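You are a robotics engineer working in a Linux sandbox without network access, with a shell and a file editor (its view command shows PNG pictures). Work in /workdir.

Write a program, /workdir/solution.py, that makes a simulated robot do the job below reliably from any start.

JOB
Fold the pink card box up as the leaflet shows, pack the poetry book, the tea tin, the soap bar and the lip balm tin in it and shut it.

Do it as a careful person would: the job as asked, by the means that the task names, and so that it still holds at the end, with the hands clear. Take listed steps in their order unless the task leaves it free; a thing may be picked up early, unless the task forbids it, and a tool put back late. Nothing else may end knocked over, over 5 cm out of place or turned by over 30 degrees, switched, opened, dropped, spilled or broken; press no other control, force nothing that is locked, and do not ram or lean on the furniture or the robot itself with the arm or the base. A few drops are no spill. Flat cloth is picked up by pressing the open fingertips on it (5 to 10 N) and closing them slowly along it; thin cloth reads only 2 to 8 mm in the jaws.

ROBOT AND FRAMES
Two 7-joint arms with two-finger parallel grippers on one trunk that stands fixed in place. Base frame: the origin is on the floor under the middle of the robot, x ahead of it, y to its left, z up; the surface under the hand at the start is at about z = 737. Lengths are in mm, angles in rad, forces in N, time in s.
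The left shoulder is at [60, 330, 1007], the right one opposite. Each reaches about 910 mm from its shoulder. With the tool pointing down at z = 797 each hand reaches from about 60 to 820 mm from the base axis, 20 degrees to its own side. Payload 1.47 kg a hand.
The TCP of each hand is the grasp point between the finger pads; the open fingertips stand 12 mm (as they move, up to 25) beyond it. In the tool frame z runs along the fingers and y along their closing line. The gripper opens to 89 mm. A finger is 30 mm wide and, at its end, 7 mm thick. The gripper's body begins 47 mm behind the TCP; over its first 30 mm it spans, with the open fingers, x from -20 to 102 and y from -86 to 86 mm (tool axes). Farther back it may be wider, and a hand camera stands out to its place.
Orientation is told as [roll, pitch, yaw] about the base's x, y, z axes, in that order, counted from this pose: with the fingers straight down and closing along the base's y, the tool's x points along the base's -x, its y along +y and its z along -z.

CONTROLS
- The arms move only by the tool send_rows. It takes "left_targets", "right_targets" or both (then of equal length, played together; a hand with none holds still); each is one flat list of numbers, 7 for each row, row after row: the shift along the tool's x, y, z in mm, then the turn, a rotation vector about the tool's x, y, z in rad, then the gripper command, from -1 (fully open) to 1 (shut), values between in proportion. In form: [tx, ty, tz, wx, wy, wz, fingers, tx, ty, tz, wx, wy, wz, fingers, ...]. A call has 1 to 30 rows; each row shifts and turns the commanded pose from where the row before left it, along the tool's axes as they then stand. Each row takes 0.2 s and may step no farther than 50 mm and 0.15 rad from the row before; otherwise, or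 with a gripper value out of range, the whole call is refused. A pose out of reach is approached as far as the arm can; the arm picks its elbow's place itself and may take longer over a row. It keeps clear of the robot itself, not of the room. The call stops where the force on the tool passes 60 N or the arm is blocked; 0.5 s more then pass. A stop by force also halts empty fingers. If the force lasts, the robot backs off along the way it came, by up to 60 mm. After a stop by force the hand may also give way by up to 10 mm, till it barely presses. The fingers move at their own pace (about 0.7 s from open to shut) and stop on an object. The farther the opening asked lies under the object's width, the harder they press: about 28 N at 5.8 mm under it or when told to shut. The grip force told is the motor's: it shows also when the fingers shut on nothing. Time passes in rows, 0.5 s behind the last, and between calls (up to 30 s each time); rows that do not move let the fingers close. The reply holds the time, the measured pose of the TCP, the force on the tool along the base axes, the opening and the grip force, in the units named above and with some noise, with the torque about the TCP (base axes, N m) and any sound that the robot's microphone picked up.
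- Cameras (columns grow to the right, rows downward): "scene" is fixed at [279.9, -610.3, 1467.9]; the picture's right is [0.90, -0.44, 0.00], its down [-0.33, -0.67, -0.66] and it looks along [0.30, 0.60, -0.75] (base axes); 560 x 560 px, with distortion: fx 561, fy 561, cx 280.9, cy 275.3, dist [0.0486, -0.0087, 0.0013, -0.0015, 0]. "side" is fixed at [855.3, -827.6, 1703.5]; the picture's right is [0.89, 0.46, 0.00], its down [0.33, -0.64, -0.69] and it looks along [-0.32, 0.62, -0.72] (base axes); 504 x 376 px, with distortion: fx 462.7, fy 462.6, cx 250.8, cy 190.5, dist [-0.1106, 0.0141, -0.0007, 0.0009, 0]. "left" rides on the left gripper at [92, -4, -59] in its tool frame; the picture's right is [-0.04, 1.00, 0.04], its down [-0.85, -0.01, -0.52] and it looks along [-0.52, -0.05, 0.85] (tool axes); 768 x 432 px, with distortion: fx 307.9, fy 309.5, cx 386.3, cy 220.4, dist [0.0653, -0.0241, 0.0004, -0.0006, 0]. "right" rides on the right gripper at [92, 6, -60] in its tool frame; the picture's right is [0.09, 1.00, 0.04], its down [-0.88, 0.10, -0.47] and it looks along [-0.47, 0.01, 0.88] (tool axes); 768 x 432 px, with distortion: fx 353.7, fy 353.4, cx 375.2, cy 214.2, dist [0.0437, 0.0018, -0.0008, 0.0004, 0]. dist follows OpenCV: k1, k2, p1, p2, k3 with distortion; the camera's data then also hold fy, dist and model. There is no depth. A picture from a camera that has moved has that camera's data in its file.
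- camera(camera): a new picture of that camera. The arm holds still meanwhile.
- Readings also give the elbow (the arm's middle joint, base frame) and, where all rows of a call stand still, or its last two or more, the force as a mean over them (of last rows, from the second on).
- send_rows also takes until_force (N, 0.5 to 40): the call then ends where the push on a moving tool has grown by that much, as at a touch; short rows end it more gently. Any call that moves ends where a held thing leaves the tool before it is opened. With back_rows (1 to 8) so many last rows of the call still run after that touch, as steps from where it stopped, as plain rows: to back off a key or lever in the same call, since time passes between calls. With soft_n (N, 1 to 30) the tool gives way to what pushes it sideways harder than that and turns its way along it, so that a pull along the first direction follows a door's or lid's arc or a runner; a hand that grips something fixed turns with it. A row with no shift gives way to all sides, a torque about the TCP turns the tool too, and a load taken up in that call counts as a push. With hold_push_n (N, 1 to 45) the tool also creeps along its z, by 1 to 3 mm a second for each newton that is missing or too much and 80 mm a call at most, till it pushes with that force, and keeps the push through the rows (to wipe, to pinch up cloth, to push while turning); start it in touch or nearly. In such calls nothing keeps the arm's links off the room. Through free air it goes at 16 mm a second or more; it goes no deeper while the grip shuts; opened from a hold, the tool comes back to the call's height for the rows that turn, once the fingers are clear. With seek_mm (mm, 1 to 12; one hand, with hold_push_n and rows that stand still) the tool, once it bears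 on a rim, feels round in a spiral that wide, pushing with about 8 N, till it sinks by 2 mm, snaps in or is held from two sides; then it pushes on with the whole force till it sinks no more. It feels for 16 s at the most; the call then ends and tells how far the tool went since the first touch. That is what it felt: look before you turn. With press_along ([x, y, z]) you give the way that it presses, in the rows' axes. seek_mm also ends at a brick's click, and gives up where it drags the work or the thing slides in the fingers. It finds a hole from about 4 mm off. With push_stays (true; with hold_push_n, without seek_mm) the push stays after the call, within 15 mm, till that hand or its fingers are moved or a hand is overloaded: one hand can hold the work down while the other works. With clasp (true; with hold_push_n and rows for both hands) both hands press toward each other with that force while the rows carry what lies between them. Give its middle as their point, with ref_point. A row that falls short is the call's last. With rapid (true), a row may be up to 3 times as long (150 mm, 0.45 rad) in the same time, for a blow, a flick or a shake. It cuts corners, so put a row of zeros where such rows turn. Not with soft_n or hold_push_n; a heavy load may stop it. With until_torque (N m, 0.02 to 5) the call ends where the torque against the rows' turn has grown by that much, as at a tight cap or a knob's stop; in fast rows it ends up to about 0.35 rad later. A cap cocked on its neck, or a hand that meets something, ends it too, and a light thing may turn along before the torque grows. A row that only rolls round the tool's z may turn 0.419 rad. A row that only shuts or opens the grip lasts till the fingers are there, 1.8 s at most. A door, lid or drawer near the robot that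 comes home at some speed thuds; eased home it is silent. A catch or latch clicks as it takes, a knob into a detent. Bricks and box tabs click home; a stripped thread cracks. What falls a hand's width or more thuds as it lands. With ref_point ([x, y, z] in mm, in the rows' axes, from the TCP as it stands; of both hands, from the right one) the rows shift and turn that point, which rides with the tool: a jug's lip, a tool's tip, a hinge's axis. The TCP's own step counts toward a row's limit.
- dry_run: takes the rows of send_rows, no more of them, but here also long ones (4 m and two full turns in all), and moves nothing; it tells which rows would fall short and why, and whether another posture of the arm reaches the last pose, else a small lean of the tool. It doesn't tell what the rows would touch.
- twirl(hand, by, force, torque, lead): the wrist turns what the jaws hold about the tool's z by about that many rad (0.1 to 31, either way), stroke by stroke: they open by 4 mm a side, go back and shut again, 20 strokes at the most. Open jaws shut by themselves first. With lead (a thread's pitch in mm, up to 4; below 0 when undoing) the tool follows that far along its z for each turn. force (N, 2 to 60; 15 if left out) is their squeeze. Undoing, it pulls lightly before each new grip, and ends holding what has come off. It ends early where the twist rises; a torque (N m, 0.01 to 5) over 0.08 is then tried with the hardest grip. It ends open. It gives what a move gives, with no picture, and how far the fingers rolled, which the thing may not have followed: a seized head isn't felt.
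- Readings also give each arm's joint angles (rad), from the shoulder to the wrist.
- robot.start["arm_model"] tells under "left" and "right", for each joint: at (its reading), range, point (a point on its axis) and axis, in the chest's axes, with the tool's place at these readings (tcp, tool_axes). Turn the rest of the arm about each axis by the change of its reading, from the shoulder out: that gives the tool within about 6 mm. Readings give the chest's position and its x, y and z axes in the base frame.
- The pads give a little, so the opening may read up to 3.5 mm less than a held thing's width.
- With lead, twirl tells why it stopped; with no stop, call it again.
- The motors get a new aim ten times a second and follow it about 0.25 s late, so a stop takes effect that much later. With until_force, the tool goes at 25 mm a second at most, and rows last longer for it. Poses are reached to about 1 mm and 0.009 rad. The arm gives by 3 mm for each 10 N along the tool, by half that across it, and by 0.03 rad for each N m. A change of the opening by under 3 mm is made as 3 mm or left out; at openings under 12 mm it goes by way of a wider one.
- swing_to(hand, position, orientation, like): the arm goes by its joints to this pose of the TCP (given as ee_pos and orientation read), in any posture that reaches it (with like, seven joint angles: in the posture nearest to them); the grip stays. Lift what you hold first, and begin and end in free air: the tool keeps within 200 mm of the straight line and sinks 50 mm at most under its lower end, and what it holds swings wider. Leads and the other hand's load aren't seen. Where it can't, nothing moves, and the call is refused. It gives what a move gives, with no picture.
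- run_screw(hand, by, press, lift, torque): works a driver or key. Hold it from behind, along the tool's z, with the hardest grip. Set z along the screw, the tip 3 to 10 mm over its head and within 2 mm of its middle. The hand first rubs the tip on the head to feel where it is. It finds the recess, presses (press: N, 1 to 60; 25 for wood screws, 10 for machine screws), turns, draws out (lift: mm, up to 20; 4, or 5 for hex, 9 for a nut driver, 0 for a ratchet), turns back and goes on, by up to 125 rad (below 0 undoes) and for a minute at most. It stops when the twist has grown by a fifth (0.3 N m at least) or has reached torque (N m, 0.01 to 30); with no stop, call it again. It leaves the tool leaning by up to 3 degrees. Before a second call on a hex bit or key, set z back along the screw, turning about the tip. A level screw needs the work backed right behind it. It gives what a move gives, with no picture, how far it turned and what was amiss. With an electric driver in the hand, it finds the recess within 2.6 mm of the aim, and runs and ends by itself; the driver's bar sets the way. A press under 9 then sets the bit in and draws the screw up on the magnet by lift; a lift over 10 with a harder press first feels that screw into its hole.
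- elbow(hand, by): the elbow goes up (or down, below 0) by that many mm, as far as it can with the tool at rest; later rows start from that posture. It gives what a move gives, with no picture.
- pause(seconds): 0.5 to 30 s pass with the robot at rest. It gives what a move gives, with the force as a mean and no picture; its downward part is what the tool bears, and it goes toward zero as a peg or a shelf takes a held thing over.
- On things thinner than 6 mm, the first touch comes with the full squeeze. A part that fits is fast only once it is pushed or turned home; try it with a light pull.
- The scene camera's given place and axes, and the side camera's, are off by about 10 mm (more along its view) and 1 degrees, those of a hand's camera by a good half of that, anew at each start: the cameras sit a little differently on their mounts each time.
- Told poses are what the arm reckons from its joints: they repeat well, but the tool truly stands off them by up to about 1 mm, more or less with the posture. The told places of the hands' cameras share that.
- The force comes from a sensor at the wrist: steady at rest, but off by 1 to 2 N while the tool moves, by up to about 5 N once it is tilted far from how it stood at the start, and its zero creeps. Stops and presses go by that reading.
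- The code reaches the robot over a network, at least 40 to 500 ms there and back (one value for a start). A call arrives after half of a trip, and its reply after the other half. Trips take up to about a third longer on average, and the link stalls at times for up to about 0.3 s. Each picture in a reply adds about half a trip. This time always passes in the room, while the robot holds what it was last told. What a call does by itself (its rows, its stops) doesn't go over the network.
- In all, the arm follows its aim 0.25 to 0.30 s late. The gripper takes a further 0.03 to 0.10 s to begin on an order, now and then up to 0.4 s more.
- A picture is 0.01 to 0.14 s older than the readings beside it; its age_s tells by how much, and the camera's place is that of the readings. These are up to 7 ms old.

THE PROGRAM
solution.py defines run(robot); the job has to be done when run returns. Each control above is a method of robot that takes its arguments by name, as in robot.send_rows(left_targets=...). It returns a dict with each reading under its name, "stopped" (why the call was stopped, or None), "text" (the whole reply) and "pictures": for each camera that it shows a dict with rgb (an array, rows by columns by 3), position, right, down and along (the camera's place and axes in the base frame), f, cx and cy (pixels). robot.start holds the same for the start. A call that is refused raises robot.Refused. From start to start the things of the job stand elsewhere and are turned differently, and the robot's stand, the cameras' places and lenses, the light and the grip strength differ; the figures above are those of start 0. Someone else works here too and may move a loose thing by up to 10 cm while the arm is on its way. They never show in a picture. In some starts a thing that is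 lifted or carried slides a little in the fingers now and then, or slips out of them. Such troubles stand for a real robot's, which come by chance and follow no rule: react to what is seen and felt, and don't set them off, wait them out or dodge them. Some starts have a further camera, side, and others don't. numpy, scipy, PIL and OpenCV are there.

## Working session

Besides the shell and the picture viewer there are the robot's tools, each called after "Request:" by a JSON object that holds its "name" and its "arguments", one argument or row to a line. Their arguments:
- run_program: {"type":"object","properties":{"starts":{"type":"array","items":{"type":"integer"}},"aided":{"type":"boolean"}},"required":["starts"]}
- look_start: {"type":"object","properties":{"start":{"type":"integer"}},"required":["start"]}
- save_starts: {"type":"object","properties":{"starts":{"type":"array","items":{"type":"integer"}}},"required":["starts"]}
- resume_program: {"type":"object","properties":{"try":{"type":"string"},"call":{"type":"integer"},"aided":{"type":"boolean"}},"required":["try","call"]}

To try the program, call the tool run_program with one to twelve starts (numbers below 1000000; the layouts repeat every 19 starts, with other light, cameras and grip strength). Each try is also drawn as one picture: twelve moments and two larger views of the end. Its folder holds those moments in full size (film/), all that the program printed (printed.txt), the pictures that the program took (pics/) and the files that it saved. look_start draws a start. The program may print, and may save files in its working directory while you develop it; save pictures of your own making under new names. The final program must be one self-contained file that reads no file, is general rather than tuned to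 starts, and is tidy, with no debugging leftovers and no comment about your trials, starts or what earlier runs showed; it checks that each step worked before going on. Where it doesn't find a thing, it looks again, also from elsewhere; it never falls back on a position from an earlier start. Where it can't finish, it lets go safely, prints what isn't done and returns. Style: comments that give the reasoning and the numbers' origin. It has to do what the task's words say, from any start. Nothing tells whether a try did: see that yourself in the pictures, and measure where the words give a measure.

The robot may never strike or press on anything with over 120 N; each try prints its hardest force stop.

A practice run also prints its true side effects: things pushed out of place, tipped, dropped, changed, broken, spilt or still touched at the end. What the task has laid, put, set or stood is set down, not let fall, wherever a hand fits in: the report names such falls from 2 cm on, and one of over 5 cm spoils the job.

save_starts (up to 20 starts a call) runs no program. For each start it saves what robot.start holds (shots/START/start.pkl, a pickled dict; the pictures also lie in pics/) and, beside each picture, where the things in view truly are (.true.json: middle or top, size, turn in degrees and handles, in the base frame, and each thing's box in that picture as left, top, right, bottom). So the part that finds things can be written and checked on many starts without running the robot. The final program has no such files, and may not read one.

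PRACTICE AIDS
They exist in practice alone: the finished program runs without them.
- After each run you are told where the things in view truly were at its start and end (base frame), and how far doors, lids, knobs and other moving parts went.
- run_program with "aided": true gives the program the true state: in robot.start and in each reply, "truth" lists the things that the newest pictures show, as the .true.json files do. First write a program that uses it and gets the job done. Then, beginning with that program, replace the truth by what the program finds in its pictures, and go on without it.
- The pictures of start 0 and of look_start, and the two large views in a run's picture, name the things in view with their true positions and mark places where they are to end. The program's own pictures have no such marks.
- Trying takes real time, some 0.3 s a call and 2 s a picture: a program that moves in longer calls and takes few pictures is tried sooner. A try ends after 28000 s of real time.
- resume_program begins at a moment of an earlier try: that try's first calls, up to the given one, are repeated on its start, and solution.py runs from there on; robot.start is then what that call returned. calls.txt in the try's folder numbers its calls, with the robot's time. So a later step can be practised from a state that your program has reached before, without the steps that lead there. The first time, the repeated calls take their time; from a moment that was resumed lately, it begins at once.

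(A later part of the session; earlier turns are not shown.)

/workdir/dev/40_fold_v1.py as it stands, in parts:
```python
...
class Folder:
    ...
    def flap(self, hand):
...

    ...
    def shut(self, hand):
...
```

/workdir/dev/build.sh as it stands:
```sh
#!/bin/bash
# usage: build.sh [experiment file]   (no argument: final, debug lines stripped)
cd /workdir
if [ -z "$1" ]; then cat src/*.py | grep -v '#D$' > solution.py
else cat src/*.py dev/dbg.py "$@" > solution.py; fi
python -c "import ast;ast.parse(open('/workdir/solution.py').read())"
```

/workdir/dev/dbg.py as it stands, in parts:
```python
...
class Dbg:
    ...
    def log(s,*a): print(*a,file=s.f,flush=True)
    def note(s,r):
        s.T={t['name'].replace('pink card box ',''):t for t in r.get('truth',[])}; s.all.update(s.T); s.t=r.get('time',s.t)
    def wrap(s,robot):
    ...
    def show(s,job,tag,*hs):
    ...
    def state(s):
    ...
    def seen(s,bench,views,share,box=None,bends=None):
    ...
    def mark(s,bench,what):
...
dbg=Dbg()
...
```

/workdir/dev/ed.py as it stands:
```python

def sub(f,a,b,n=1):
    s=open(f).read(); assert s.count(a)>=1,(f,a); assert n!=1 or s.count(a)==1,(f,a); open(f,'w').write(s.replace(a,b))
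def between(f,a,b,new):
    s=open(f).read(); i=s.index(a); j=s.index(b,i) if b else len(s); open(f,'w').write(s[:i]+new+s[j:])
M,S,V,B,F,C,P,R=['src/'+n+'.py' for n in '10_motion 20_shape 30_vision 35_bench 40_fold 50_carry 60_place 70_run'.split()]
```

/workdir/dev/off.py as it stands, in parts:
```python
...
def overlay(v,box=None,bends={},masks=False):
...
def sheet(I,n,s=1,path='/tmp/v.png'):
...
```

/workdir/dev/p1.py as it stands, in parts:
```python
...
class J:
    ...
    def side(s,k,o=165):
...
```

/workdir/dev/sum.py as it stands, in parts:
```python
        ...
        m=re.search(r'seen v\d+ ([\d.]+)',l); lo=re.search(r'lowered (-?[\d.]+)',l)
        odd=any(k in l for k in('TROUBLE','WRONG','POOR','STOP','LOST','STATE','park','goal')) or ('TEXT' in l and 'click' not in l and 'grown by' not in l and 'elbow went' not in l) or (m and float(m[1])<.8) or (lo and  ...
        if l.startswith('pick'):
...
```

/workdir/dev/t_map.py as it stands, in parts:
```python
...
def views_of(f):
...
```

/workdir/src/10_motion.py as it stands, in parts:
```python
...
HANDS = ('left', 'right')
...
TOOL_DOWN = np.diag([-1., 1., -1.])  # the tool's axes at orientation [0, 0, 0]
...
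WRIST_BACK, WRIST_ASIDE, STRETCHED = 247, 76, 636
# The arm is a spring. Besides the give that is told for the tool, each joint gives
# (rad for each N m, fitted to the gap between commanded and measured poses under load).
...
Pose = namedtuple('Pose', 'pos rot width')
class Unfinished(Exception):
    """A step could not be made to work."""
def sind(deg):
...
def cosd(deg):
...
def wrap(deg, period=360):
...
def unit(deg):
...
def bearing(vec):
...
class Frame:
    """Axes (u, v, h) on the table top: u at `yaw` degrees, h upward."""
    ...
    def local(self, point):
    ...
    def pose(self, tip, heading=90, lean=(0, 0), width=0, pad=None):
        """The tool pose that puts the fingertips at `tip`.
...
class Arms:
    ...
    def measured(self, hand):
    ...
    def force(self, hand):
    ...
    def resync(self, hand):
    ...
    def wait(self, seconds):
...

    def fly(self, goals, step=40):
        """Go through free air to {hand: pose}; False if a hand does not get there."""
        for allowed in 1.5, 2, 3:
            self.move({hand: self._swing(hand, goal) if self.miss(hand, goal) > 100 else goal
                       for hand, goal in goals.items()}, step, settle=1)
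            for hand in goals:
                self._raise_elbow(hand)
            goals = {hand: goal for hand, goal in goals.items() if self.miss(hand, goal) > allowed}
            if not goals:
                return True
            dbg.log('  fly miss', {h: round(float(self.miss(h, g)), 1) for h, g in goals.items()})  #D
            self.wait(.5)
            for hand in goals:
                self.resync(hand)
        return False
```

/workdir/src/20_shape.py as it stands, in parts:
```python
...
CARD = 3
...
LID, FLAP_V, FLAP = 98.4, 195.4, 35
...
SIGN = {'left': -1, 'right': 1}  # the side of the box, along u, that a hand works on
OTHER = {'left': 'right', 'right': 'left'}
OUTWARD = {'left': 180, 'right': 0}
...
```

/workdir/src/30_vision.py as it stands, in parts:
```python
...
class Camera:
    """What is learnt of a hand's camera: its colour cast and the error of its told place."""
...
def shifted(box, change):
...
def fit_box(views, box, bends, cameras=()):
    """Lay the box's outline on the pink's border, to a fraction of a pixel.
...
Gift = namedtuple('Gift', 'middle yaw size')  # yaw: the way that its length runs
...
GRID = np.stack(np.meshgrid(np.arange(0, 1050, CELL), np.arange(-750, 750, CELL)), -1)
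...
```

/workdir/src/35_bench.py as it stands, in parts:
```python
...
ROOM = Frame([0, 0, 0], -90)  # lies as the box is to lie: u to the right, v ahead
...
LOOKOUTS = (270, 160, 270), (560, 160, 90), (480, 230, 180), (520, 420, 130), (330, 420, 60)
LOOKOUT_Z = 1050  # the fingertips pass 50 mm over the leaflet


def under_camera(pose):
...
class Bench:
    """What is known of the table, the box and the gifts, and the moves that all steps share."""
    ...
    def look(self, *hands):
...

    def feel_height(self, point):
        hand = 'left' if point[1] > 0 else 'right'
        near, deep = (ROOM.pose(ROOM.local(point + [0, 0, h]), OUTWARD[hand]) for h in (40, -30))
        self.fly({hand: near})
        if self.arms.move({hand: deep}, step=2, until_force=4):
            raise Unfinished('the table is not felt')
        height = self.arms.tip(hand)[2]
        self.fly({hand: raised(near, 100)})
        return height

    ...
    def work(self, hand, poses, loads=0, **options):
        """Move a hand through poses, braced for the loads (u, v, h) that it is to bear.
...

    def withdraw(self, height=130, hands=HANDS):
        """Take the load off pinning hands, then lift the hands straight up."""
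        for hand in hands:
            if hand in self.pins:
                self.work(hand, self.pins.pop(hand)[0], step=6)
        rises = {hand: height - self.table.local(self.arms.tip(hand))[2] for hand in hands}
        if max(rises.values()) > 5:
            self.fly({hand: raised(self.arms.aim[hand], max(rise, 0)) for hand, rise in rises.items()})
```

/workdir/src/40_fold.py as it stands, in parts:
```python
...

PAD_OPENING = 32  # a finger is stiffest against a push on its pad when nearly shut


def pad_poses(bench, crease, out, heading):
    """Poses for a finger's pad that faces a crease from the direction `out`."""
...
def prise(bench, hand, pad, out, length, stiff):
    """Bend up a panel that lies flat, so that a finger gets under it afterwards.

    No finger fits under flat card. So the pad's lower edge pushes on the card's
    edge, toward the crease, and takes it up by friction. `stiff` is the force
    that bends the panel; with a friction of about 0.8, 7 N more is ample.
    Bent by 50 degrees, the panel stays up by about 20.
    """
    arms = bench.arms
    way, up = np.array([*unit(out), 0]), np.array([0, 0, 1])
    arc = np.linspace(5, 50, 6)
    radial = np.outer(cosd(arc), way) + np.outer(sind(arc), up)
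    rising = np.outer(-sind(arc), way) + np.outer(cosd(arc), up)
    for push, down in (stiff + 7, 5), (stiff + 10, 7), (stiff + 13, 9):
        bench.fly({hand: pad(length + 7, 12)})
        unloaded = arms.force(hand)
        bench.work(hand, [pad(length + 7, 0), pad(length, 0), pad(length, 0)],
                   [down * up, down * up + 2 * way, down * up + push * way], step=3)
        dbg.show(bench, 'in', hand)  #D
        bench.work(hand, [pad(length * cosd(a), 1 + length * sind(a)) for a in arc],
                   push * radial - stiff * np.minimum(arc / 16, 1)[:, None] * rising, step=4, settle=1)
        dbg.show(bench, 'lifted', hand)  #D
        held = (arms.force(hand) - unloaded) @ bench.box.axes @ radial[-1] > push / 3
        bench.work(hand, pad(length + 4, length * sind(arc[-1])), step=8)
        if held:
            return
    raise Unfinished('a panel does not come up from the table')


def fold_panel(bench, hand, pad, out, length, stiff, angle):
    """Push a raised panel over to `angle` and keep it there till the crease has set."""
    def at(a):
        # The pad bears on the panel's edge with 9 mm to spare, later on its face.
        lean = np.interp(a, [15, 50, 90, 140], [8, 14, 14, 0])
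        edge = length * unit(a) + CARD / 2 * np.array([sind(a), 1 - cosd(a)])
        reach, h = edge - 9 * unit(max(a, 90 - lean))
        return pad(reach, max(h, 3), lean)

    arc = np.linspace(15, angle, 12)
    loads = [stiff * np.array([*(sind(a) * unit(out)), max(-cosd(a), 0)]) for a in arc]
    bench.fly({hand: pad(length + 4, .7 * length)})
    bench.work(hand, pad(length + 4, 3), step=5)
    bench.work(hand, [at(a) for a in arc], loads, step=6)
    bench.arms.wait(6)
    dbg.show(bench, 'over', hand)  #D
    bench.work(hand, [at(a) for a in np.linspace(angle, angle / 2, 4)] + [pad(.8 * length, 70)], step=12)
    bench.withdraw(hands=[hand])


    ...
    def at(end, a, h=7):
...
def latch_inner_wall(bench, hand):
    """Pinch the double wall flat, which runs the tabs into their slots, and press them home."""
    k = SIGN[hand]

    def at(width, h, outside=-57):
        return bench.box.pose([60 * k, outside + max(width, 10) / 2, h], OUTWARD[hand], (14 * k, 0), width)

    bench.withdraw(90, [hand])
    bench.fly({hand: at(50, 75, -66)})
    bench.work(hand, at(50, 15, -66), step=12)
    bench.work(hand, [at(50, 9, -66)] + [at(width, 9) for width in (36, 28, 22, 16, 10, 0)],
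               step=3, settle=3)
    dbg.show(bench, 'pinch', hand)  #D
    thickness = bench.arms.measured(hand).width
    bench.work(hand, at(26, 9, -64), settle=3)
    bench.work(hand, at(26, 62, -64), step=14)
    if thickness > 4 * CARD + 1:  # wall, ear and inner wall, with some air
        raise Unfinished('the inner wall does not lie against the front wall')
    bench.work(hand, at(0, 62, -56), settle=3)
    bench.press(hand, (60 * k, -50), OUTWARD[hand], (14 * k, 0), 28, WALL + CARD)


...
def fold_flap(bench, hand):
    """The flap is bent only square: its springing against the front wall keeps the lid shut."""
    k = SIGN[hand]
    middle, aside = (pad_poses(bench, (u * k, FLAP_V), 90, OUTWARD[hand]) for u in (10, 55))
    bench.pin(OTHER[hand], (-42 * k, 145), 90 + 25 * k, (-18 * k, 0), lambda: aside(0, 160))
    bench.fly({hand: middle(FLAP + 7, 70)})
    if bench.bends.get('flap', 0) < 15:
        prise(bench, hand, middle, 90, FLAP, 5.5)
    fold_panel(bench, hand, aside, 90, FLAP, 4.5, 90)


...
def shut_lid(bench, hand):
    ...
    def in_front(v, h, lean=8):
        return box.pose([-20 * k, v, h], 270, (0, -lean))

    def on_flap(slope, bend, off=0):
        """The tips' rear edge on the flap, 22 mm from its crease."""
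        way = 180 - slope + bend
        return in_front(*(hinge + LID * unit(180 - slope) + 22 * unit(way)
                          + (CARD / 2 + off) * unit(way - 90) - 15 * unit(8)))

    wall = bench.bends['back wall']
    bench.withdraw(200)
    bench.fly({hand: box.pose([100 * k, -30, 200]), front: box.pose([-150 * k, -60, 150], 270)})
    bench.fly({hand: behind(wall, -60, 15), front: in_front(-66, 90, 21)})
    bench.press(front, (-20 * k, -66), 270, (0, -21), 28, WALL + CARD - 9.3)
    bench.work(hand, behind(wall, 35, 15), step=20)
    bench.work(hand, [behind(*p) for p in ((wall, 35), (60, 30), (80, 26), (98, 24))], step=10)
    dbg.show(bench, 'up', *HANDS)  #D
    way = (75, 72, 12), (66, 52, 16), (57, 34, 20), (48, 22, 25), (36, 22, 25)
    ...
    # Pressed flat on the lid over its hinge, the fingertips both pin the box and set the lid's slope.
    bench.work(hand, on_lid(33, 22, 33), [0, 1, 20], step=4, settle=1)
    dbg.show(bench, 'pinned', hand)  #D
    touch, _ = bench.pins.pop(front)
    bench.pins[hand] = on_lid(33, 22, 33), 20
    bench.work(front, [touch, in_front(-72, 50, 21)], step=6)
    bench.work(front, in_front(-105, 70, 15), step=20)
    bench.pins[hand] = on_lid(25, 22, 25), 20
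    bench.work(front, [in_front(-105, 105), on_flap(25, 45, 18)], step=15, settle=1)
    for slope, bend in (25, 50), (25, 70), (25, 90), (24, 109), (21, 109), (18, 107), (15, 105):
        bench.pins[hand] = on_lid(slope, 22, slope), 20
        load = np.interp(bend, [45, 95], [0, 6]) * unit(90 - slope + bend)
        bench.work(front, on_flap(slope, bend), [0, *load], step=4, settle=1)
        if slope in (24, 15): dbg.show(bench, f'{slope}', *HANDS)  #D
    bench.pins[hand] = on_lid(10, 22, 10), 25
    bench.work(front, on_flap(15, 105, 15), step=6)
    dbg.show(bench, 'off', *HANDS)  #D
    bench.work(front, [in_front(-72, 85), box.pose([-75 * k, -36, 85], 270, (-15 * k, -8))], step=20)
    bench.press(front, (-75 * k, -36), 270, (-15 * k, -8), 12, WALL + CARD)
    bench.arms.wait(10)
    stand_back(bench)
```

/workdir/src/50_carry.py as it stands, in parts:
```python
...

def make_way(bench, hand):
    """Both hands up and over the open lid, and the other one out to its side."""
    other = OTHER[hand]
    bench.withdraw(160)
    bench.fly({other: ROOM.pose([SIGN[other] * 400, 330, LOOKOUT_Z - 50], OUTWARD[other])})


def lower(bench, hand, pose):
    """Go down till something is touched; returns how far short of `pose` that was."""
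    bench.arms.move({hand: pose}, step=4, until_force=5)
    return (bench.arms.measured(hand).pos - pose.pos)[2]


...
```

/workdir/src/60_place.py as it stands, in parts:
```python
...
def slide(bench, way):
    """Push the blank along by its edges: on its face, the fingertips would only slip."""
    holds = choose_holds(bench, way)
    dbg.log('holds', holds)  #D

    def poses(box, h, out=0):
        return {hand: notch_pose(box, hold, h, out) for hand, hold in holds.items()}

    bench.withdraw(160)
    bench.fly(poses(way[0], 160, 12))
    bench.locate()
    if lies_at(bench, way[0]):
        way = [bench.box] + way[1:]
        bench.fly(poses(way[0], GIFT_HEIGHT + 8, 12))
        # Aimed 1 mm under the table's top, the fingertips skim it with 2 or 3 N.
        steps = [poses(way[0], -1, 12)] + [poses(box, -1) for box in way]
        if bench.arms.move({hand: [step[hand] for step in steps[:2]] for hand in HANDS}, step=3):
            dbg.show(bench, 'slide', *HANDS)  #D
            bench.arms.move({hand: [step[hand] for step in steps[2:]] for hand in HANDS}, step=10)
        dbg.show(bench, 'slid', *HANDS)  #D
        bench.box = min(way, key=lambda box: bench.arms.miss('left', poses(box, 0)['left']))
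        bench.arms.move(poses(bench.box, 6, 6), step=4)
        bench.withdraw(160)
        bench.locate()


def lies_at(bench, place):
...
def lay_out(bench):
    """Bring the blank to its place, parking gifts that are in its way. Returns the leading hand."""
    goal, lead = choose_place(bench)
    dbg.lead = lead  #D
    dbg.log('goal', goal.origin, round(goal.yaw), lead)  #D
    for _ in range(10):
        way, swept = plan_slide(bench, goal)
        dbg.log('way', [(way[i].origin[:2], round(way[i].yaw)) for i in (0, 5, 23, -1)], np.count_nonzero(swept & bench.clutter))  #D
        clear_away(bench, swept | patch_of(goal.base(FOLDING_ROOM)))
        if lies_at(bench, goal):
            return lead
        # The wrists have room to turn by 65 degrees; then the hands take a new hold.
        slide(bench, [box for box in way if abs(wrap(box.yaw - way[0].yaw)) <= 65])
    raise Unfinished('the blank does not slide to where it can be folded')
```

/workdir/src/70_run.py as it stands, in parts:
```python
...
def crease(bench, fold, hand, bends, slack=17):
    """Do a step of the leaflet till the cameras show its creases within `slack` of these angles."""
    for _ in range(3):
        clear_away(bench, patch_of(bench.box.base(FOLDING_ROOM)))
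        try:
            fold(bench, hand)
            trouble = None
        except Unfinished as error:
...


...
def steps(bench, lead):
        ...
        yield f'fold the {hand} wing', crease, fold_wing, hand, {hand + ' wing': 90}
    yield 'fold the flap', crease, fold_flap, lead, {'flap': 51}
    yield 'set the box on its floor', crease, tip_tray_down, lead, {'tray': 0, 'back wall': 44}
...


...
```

```bash
cd /workdir && cat > dev/t_view.py <<'E'
exec(open('/workdir/dev/t_map.py').read().split("if __name__")[0])
I=[]
for n in sys.argv[2:]:
    d,V,b=views_of(f'{sys.argv[1]}/v{int(n):02d}.pkl')
    for v in V: I+=[overlay(v),overlay(v,b,d['bends'],True)]
sheet(I,2,.8 if len(I)<=4 else .6)
E
python dev/t_view.py runs/042_start1029 23 17; grep -h "seen" runs/042_start1029/log.txt | cut -c1-50 | awk '{printf "%s ", $0} NR%3==0 {print ""}'
```

```text
[13] seen v01 1.00 err[-1.2 1.1] 0.1 [74] seen v07 0.84 err[-1. 1.] -0.3 [82] seen v08 0.84 err[-0.1 1.1] -0.5 
[87] seen v09 0.84 err[-1. 0.] 0.0 [98] seen v10 0.91 err[-1.5 0.1] -0.1 left side=82 [105] seen v11 0.85 err[-1. -0.4] -0.3 
[116] seen v12 0.87 err[-1.7 -2. ] -0.2 [125] seen v13 0.95 err[-2.3 1.7] -0.2 [137] seen v14 0.96 err[-1.5 1. ] -0.6 
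[144] seen v15 0.99 err[1.5 1.7] 0.0 [156] seen v16 1.00 err[1.3 1.5] -0.3 [171] seen v17 0.97 err[2. 2.6] 0.3 
[193] seen v18 0.94 err[-1.3 0.9] 0.1 [201] seen v19 0.95 err[-2.8 -1.7] -0.3 [212] seen v20 0.99 err[-2. -0.4] 0.3 
[221] seen v21 0.97 err[-1.2 0.2] -0.4 [232] seen v22 0.89 err[-1.7 -0.2] 0.0 [239] seen v23 0.89 err[-3.1 -0.9] 0.1 
[258] seen v24 1.00 err[-1.6 1. ] 0.0 inner wall=8 [263] seen v25 0.89 err[-3.2 -0.6] 0.2 inner wall= [272] seen v26 0.91 err[-2.8 -0.8] 1.0 inner wall= 
[284] seen v27 0.95 err[ 1.3 -0.7] 0.1 inner wall= [299] seen v28 0.87 err[-0.8 -1.8] -0.2 right side [317] seen v30 0.79 err[-3. -4.4] -0.1 right side= 
```

View /tmp/v.png

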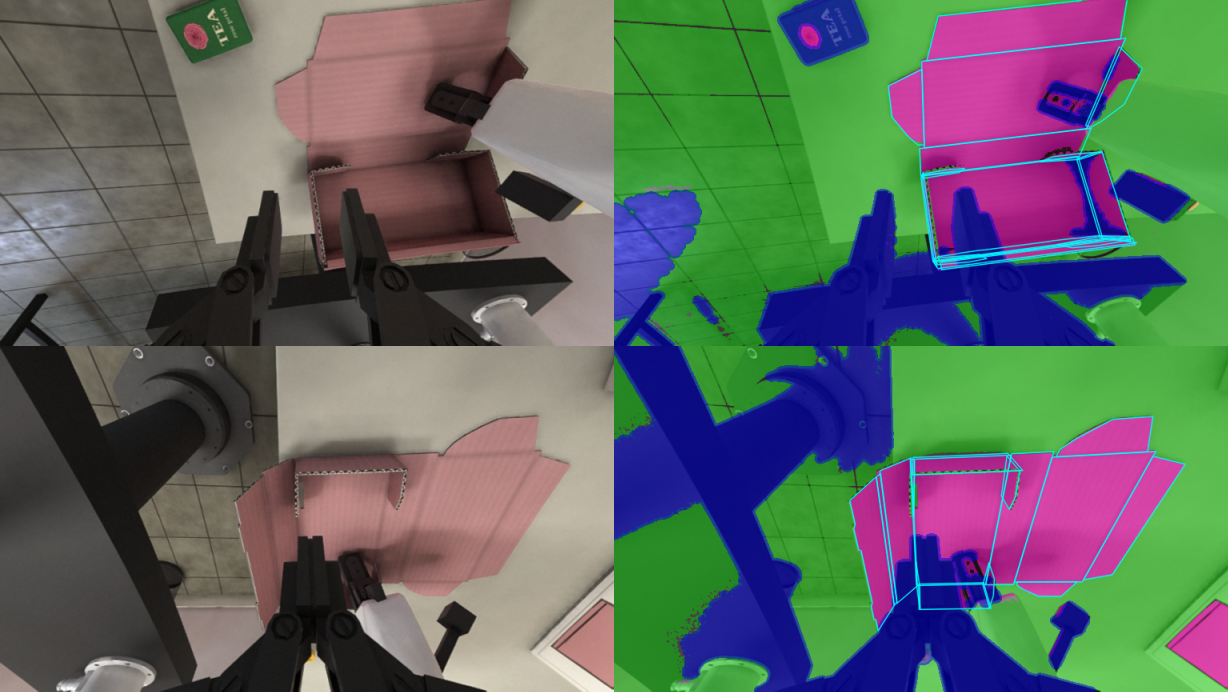

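```bash
cd /workdir && cat > dev/t_cal.py <<'E'
exec(open('/workdir/dev/t_map.py').read().split("if __name__")[0])
r=sys.argv[1]; G={}
for f in sorted(glob.glob(r+'/v*.pkl')):
    d,V,b=views_of(f); T=d['truth']
    if 'name' in d or len(V)>1 or 'pink card box' not in d['now']: continue
    t=T['pink card box']; a=bearing(np.subtract(T['right side']['pivot'],T['left side']['pivot'])) if 'left side' in d['now'] and 'right side' in d['now'] else b.yaw
    c=np.array(t['centre'][:2])-unit(a+90)*54.2*(1-cosd(t['tilt']))*(t['tilt']>10)
    G.setdefault(tuple(V[0].camera.error),[]).append((f[-7:-4],V[0],Frame([*c,b.origin[2]],a),d['bends']))
for e0,L in G.items():
    def errs(e):
        o=[]
        for n,v,t,bends in L:
            v.camera.error=np.array(e); o.append(t.local(fit_box([v],t,bends)[0].origin)[:2])
        return np.ravel(o)
    e0=np.array(e0); r0=errs(e0); st=np.array([3,3,3,.5,.5,.5]); J=np.transpose([errs(e0+s)-r0 for s in np.diag(st)])
    x=np.linalg.solve(J.T@J+.3*np.eye(6),-J.T@r0)
    print(np.round(e0,2).tolist(),np.round(x*st,2).tolist(),[n for n,*_ in L]); print(r0); print(errs(e0+x*st))
E
python dev/t_cal.py runs/042_start1029
```

```text
[-1.78, 4.07, -5.1, -0.67, -0.53, 0.61] [3.32, -3.12, 0.72, -0.48, -0.28, -0.26] ['v09', 'v10', 'v15', 'v16', 'v17', 'v19', 'v20', 'v23', 'v25', 'v26', 'v27']
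[-1.   0.  -1.4 -0.   1.5  1.7  1.3  1.5  2.   2.6 -2.6 -1.9 -1.8 -0.4 -3.  -0.6 -3.3 -0.6 -2.8 -0.8  1.2 -0.3]
[ 0.5  1.3  0.2  1.5  0.7  2.1  0.9  2.2  1.3  1.9 -1.  -1.4  1.8  1.4 -1.6 -0.7 -1.4 -0.5 -1.2 -0.7  0.8  1.8]
[0.96, 1.47, -1.21, -0.01, 0.33, -0.08] [2.88, -1.65, 1.46, -0.06, -0.32, -0.29] ['v11', 'v12', 'v13', 'v14', 'v21', 'v22']
[-1.1 -0.4 -1.7 -1.9 -2.3  1.7 -1.5  1.  -1.3  0.1 -1.7 -0.2]
[-0.2  0.9 -0.2 -0.1 -1.1  0.8 -0.1  0.2  0.1  0.4 -0.2  0.2]
```

```bash
cd /workdir && python - <<'E'
exec(open('/workdir/dev/ed.py').read())
# posture
sub(M,'''    def fly(self, goals, step=40):''','''    def twisted(self, hand):
        """Whether shoulder or wrist have flipped over, which costs the arm much of its reach."""
        return np.abs(self.reply[hand + '_joint angles'] - EASY_POSTURE)[:6].max() > 1.75

    def untwist(self, hand):
        pos, rot, _ = self.measured(hand)
        orientation = Rotation.from_matrix(rot @ TOOL_DOWN).as_euler('xyz')
        self.reply = self.robot.swing_to(hand=hand, position=pos.tolist(),
                                         orientation=orientation.tolist(), like=EASY_POSTURE.tolist())
        self.resync(hand)

    def fly(self, goals, step=40):''')
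sub(M,'''# The arm is a spring.''','''EASY_POSTURE = np.array([.3, -.3, 0, 2.1, 0, 1.3, .3])  # either arm's joints, elbow up and tool down
# The arm is a spring.''')
sub(B,'''    def feel_height(self''','''    def calibrate(self):
        """Calibrate the cameras again, from as near and as many sides as they are to work from."""
        views = []
        for aside, h, outward in (170, 210, 90), (150, 110, 0), (170, 170, -35):
            self.fly({hand: self.box.pose([k * aside, 10, h], 90 - k * outward, width=PAD_OPENING)
                      for hand, k in SIGN.items()})
            self.arms.wait(.5)
            views += self.look(*HANDS)
        errors = {camera: camera.error for camera in self.cameras.values()}
        box, _, share = fit_box(views, self.box, {}, errors)
        dbg.log('calibrate', [(c.error - e).round(2).tolist() for c, e in errors.items()])  #D
        if share > .8:
            self.box = box
            dbg.seen(self, views, share)  #D
        else:
            dbg.seen(self, views, share, box)  #D
            for camera, error in errors.items():
                camera.error = error

    def feel_height(self''')
sub(B,'''    def withdraw(self''','''    def step_aside(self, hand):
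        """Both hands up and over the open lid, and this one out to its side."""
        self.withdraw(160)
        self.fly({hand: ROOM.pose([SIGN[hand] * 400, 330, LOOKOUT_Z - 50], OUTWARD[hand])})

    def straighten_arms(self):
        for hand in HANDS:
            if self.arms.twisted(hand):
                dbg.log('TWISTED', hand, self.arms.reply[hand + '_joint angles'])  #D
                self.step_aside(OTHER[hand])
                self.fly({hand: ROOM.pose([SIGN[hand] * 300, 380, LOOKOUT_Z])})
                self.arms.untwist(hand)
                dbg.log('TWISTED now', hand, self.arms.reply[hand + '_joint angles'])  #D

    def withdraw(self''')
sub(B,'''LOOKOUT_Z = 1050  # the fingertips pass 50 mm over the leaflet
''','''LOOKOUT_Z = 1050  # the fingertips pass 50 mm over the leaflet
PAD_OPENING = 32  # a finger is stiffest against a push on its pad when nearly shut
''')
sub(F,'''PAD_OPENING = 32  # a finger is stiffest against a push on its pad when nearly shut


''','')
between(C,'def make_way','def lower','')
sub(C,"    make_way(bench, hand)\n","    bench.straighten_arms()\n    bench.step_aside(OTHER[hand])\n")
sub(R,'''        try:
            fold(bench, hand)''','''        bench.straighten_arms()
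        try:
            fold(bench, hand)''')
sub(P,'''        if lies_at(bench, goal):
            return lead''','''        bench.straighten_arms()
        if lies_at(bench, goal):
            bench.withdraw(160)
            bench.calibrate()
            return lead''')
sub(P,'''        # Aimed 1 mm under the table's top, the fingertips skim it with 2 or 3 N.
        steps = [poses(way[0], -1, 12)] + [poses(box, -1) for box in way]''','''        # Aimed 2 mm under the table's top, the fingertips skim it with about 5 N.
        steps = [poses(way[0], -2, 12)] + [poses(box, -2) for box in way]''')
# prise
between(F,'    for push, down in','def fold_panel','''    for push, down in (stiff + 7, 5), (stiff + 10, 7), (stiff + 13, 9):
        bench.fly({hand: pad(length + 7, 12)})
        unloaded = arms.force(hand)
        bench.work(hand, [pad(length + 7, 0), pad(length, 0), pad(length, 0)],
                   [down * up, down * up + 2 * way, down * up + push * way], step=3, settle=1)
        dbg.show(bench, 'in', hand)  #D
        # The pad now tells where the edge is, better than the camera did.
        outward, felt = bench.box.axes @ way, arms.measured(hand)
        off = (felt.pos - pad(length, 0).pos) @ outward + (felt.width - PAD_OPENING) / 2
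        dbg.log('   off', round(off, 1))  #D
        bench.box = shifted(bench.box, np.clip(off, -4, 4) * outward)
        bench.work(hand, [pad(length * cosd(a), 1 + length * sind(a)) for a in arc],
                   push * radial - stiff * np.minimum(arc / 16, 1)[:, None] * rising, step=4, settle=1)
        dbg.show(bench, 'lifted', hand)  #D
        held = np.linalg.norm(arms.force(hand) - unloaded) > .7 * stiff
        bench.work(hand, pad(length + 4, length * sind(arc[-1])), step=8)
        if held:
            return
    raise Unfinished('a panel does not come up from the table')


''')
sub(F,'''    """The flap is bent only square: its springing against the front wall keeps the lid shut."""''','''    """The flap is bent just past square: its springing against the front wall keeps the lid shut."""''')
sub(F,"FLAP, 4.5, 90)","FLAP, 4.5, 104)")
sub(R,"{'flap': 51}","{'flap': 59}")
between(F,'    def on_flap','    wall = bench.bends','''    def on_flap(slope, bend, off=0):
        """The tips' rear edge on the flap. It slides up the flap, so friction bears the lid."""
        way = 180 - slope + bend
        return in_front(*(hinge + LID * unit(180 - slope) + (CARD / 2 + off) * unit(way - 90)
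                          + np.interp(bend, [55, 105], [28, 22]) * unit(way) - 15 * unit(8)))

''')
sub(F,"on_flap(25, 45, 18)","on_flap(25, 52, 18)")
sub(F,"(25, 50), (25, 70), (25, 90),","(25, 58), (25, 74), (25, 90),")
sub(F,"np.interp(bend, [45, 95], [0, 6])","np.interp(bend, [55, 105], [0, 6])")
sub(F,"if slope in (24, 15): dbg.show","if slope in (25, 24, 15): dbg.show")
between(F,'    def at(width, h, outside=-57)','    bench.work(hand, at(26, 9, -64)','''    def at(width, h, outside=-57, rock=0):
        tip = [60 * k, outside + max(width, 10) / 2, h]
        return bench.box.pose(tip, OUTWARD[hand], (14 * k, -rock), width)

    def flat():
        return bench.arms.measured(hand).width < 4 * CARD  # wall, ear and inner wall, and some air

    bench.withdraw(90, [hand])
    bench.fly({hand: at(50, 75, -66)})
    bench.work(hand, at(50, 15, -66), step=12)
    bench.work(hand, [at(50, 9, -66)] + [at(width, 9) for width in (36, 28, 22, 16, 10, 0)],
               step=3, settle=3)
    dbg.show(bench, 'pinch', hand)  #D
    for rock in 6, 9, 12, 12:
        if not flat():  # the tabs have wedged on the floor: rocking the hand lifts them
            bench.work(hand, [at(0, 10, rock=rock), at(0, 9)], spin=2, settle=2)
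            dbg.show(bench, 'ROCKED', hand)  #D
    latched = flat()
''')
sub(F,"    if thickness > 4 * CARD + 1:  # wall, ear and inner wall, with some air\n","    if not latched:\n")
sub('dev/sum.py',"'park','goal')","'TWISTED','ROCKED')")
sub('dev/sum.py',"'elbow went' not in l","not l.endswith('row 1')")
E
cat > dev/mkresume.py <<'E'
"""mkresume.py m-file [step words...] -> dev/resume.py (runs the steps from that mark on; only those containing one of the words, if given)"""
import sys,base64
b=base64.b64encode(__import__('zlib').compress(open(sys.argv[1],'rb').read())).decode()
open('/workdir/dev/resume.py','w').write(f'''
def restore(robot):
    import base64,zlib
    m=pickle.loads(zlib.decompress(base64.b64decode("{b}")))
    dbg.model=m['model']; dbg.lead=m['lead']; b=Bench(robot)
    for h,c in m['cams'].items(): b.cameras[h]=Camera.__new__(Camera); b.cameras[h].__dict__.update(c)
    b.box=Frame(m['box']['origin'],m['box']['yaw']); b.table=Frame([0,0,b.box.origin[2]],0); b.bends=m['bends']; b.taken=m['taken']
    b.gifts={{n:Gift(*g) for n,g in m['gifts'].items()}}
    b.top,b.clutter=(np.unpackbits(m[k])[:GRID[...,0].size].reshape(GRID.shape[:2])>0 for k in('top','clutter'))
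    b.pins={{h:(Pose(*p),f) for h,(p,f) in m['pins'].items()}}; b.arms.aim={{h:Pose(*p) for h,p in m['aim'].items()}}
    return b,m
def run(robot):
    bench,m=restore(dbg.wrap(robot)); on=False; only={sys.argv[2:]!r}
    try:
        for what,step,*a in steps(bench,m['lead']):
            on=on or what==m['what']
            if on and (not only or any(w in what for w in only)):
                dbg.mark(bench,what); step(bench,*a)
    except Unfinished as e: print('Not done:',e)
    dbg.state()
''')
E
python dev/mkresume.py runs/042_start1038/m175.pkl && dev/build.sh dev/resume.py
```

```text
(no output)
```

Request:
{"name": "resume_program", "arguments": {
  "try": "042_start1038",
  "call": 175,
  "aided": true
}}

```text
start 1038: the program ran to its end; ended at 946 s after 249 calls; force stops 0; side effects: none; picture: runs/043_start1038/film.png
truly, at the start (base frame, mm): pink card box middle [559.0, 35.0, 736.0], turned -40.0 degrees; poetry book middle [379.0, 172.0, 742.0], turned 151.0 degrees; pink card box inside top [560.0, 37.0, 737.0], turned -40.0 degrees; tea tin middle [723.0, -121.0, 744.0], turned -178.0 degrees; soap bar middle [447.0, 230.0, 744.0], turned 116.0 degrees; lip balm tin middle [809.0, -106.0, 743.0], turned -137.0 degrees; pink card box left back ear middle [509.0, 175.0, 736.0], turned to 0.0 degrees (shut 90.0, open 0.0); pink card box left side middle [461.0, 118.0, 736.0], turned to 0.0 degrees (shut 90.0, open 0.0); pink card box left lid wing middle [565.0, 225.0, 736.0], turned to 0.0 degrees (shut 90.0, open 0.0); pink card box left front ear middle [411.0, 58.0, 736.0], turned to -0.0 degrees (shut 90.0, open 0.0); pink card box inner wall middle [478.0, -60.0, 736.0], turned to -0.0 degrees (shut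 90.0, open 0.0); pink card box wall top middle [494.0, -42.0, 736.0], turned to -0.0 degrees (shut 90.0, open 0.0); pink card box front wall middle [510.0, -23.0, 736.0], turned to -0.0 degrees (shut 90.0, open 0.0); pink card box back wall middle [607.0, 93.0, 736.0], turned to -0.0 degrees (shut 90.0, open 0.0); pink card box right front ear middle [606.0, -107.0, 736.0], turned to -0.0 degrees (shut 90.0, open 0.0); pink card box lid middle [653.0, 147.0, 736.0], turned to -0.0 degrees (shut 90.0, open 0.0)
truly, at the end (base frame, mm): pink card box middle [417.0, 87.0, 736.0], turned -83.0 degrees; poetry book middle [424.0, 69.0, 745.0], turned 97.0 degrees; pink card box inside top [419.0, 87.0, 737.0], turned -83.0 degrees; tea tin middle [420.0, 112.0, 747.0], turned -82.0 degrees; soap bar middle [413.0, 154.0, 747.0], turned -83.0 degrees; lip balm tin middle [429.0, 22.0, 746.0], turned -50.0 degrees; pink card box left lid wing middle [409.0, 188.0, 763.0], turned to 92.0 degrees (shut 90.0, open 0.0); pink card box right lid wing middle [435.0, -13.0, 764.0], turned to 92.5 degrees (shut 90.0, open 0.0); pink card box left side middle [404.0, 192.0, 757.0], turned to 90.7 degrees (shut 90.0, open 0.0); pink card box right side middle [431.0, -19.0, 757.0], turned to 89.5 degrees (shut 90.0, open 0.0); pink card box left back ear middle [457.0, 174.0, 757.0], turned to 89.4 degrees (shut 90.0, open 0.0); pink card box right back ear middle [478.0, 12.0, 757.0], turned to 89.3 degrees (shut 90.0, open 0.0); pink card box left front ear middle [357.0, 159.0, 757.0], turned to 89.6 degrees (shut 90.0, open 0.0); pink card box right front ear middle [377.0, 1.0, 758.0], turned to 89.5 degrees (shut 90.0, open 0.0); pink card box lid middle [424.0, 88.0, 779.0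], turned to 92.9 degrees (shut 90.0, open 0.0); pink card box back wall middle [472.0, 94.0, 757.0], turned to 87.0 degrees (shut 90.0, open 0.0)
truly, parts that move: pink card box left back ear turns from 90 (shut) to 0 (open) degrees: 0 at the start, -55.7 to 153.5 on the way, 89.4 at the end; pink card box left side turns from 90 (shut) to 0 (open) degrees: 0 at the start, 0 to 153.6 on the way, 90.7 at the end; pink card box left lid wing turns from 90 (shut) to 0 (open) degrees: 0 at the start, 0 to 156.2 on the way, 92 at the end; pink card box left front ear turns from 90 (shut) to 0 (open) degrees: -0 at the start, -55.7 to 155.2 on the way, 89.6 at the end; pink card box inner wall turns from 90 (shut) to 0 (open) degrees: -0 at the start, -0 to 109.8 on the way, 87.7 at the end; pink card box wall top turns from 90 (shut) to 0 (open) degrees: -0 at the start, -0 to 98.2 on the way, 91.4 at the end; pink card box front wall turns from 90 (shut) to 0 (open) degrees: -0 at the start, -0 to 90.7 on the way, 89.3 at the end; pink card box back wall turns from 90 (shut) to 0 (open) degrees: -0 at the start, -0.1 to 90.6 on the way, 87 at the end
```

```bash
cd /workdir; python dev/sum.py 043 | cut -c1-200; grep "off \|pinch\|pick\|park\|LF=\|lowered" runs/043_start1038/log.txt | cut -c1-190
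```

```text
# 043_start1038 
== [0] 404s roll the inner wall in
   [12] ROCKED r tip[ 58.8 -52. 8.7] F[-0.3 -2.2 1.8] w14.4 IW=101 WT=72 box[ 0.1 -1.9 1.6] -83 0
   [13] ROCKED r tip[ 59.1 -53.3 8.3] F[-0.1 -5.5 2.8] w9.6 IW=110 box[-0.8 -1.7 1.6] -83 0
== [180] 800s pack the lip balm tin
   pick lip balm tin right 371 0 [ 717. -138.]
== [215] 867s shut the lid
   STATE BW=87 FW=89 IW=88 LBE=89 LFE=90 LLW=92 LS=91 L=93 LF=86 RBE=89 RFE=90 RLW=92 RS=90 WT=91
   elbows 2.0
[11] pinch r tip[ 58.8 -49.1 7.7] F[-2.9 3.1 -0.3] w19.9 IW=84 WT=82 box[ 0.1 -1.9 1.6] -83 0
   off -1.1
   off -0.3
   off -1.7
[88] lifted l tip[ -9.8 200.7 29.6] F[ 0.6 11.6 5.6] w34.0 LF=50 box[ 0.2 18.2 40.6] -83 47
[93] over l tip[-54.3 173.7 29. ] F[-0.5 4.4 0.5] w32.9 LF=105 box[ 0.2 18.2 40.6] -83 47
pick soap bar left 25 0 [508.1 346.3]
[119] gripped 38.3 l tip[-245.2 121.5 4.3] F[-0.1 0.2 0.3] w36.4 BW=44 LF=60 box[ 0.4 -1. 1.6] -83 0
[127] lowered 0.2 l tip[-66.5 4. 7.1] F[-0.3 -0.1 1.3] w36.4 box[ 0.1 -1.1 1.6] -83 0
pick tea tin right 362 0 [ 722.6 -122.3]
[150] lowered 0.3 r tip[-24.2 5.2 7.1] F[ 1. -0.2 -0.7] w61.2 box[-0.3 -1.2 1.6] -83 0
pick poetry book left 330 0 [603.9 329.2]
[176] lowered 1.0 l tip[20.1 4.2 7.8] F[0.3 0.5 0.5] w58.0 box[-0.5 -0.4 1.6] -83 0
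pick lip balm tin right 380 20 [ 805.2 -110.1]
park lip balm tin [ 717. -138.] 0.519905329599851
[191] lowered 0.0 r tip[260.1 269.9 8.5] F[ 0.5 -0.3 -0.5] w37.9 box[-0.5 -0.4 1.6] -83 0
pick lip balm tin right 371 0 [ 717. -138.]
[211] lowered 1.1 r tip[66. 2.9 8. ] F[ 0.9 -0.6 0.2] w37.9 box[-0.6 -1. 1.6] -83 0
[229] 25 l tip[-30. 48. 48.] F[ 0.6 1.8 21.3] w0.0 r tip[ 20.7 -67.3 66.1] F[ 0.2 -1.7 -0.6] w0.0 LF=74 box[-0.6 -1. 1.6] -83 0
[230] 25 l tip[-29.9 48. 48. ] F[ 0.5 4.6 22.1] w0.0 r tip[ 20.9 -61.3 62.6] F[ 0. -4.4 -1.2] w0.0 LF=92 box[-0.6 -1. 1.6] -83 0
[231] 24 l tip[-30. 47.9 48.1] F[ 0.9 6.8 21.5] w0.0 r tip[ 20.6 -53.1 61.1] F[ 0.2 -5.4 -1.1] w0.0 LF=113 box[-0.6 -1. 1.6] -83 0
[235] off l tip[-30. 47.7 46.7] F[-0.1 0.9 26.8] w0.0 r tip[ 20.8 -72.9 47.5] F[ 0.8 -0.3 -1.2] w0.0 L=80 LF=96 box[-0.6 -1. 1.6] -83 0
[238] press r tip[ 76.6 -37.6 48. ] F[-0.4 0.7 6.8] w0.0 BW=89 L=91 LF=89 box[-0.6 -1. 1.6] -83 0
STATE BW=87 FW=89 IW=88 LBE=89 LFE=90 LLW=92 LS=91 L=93 LF=86 RBE=89 RFE=90 RLW=92 RS=90 WT=91
```

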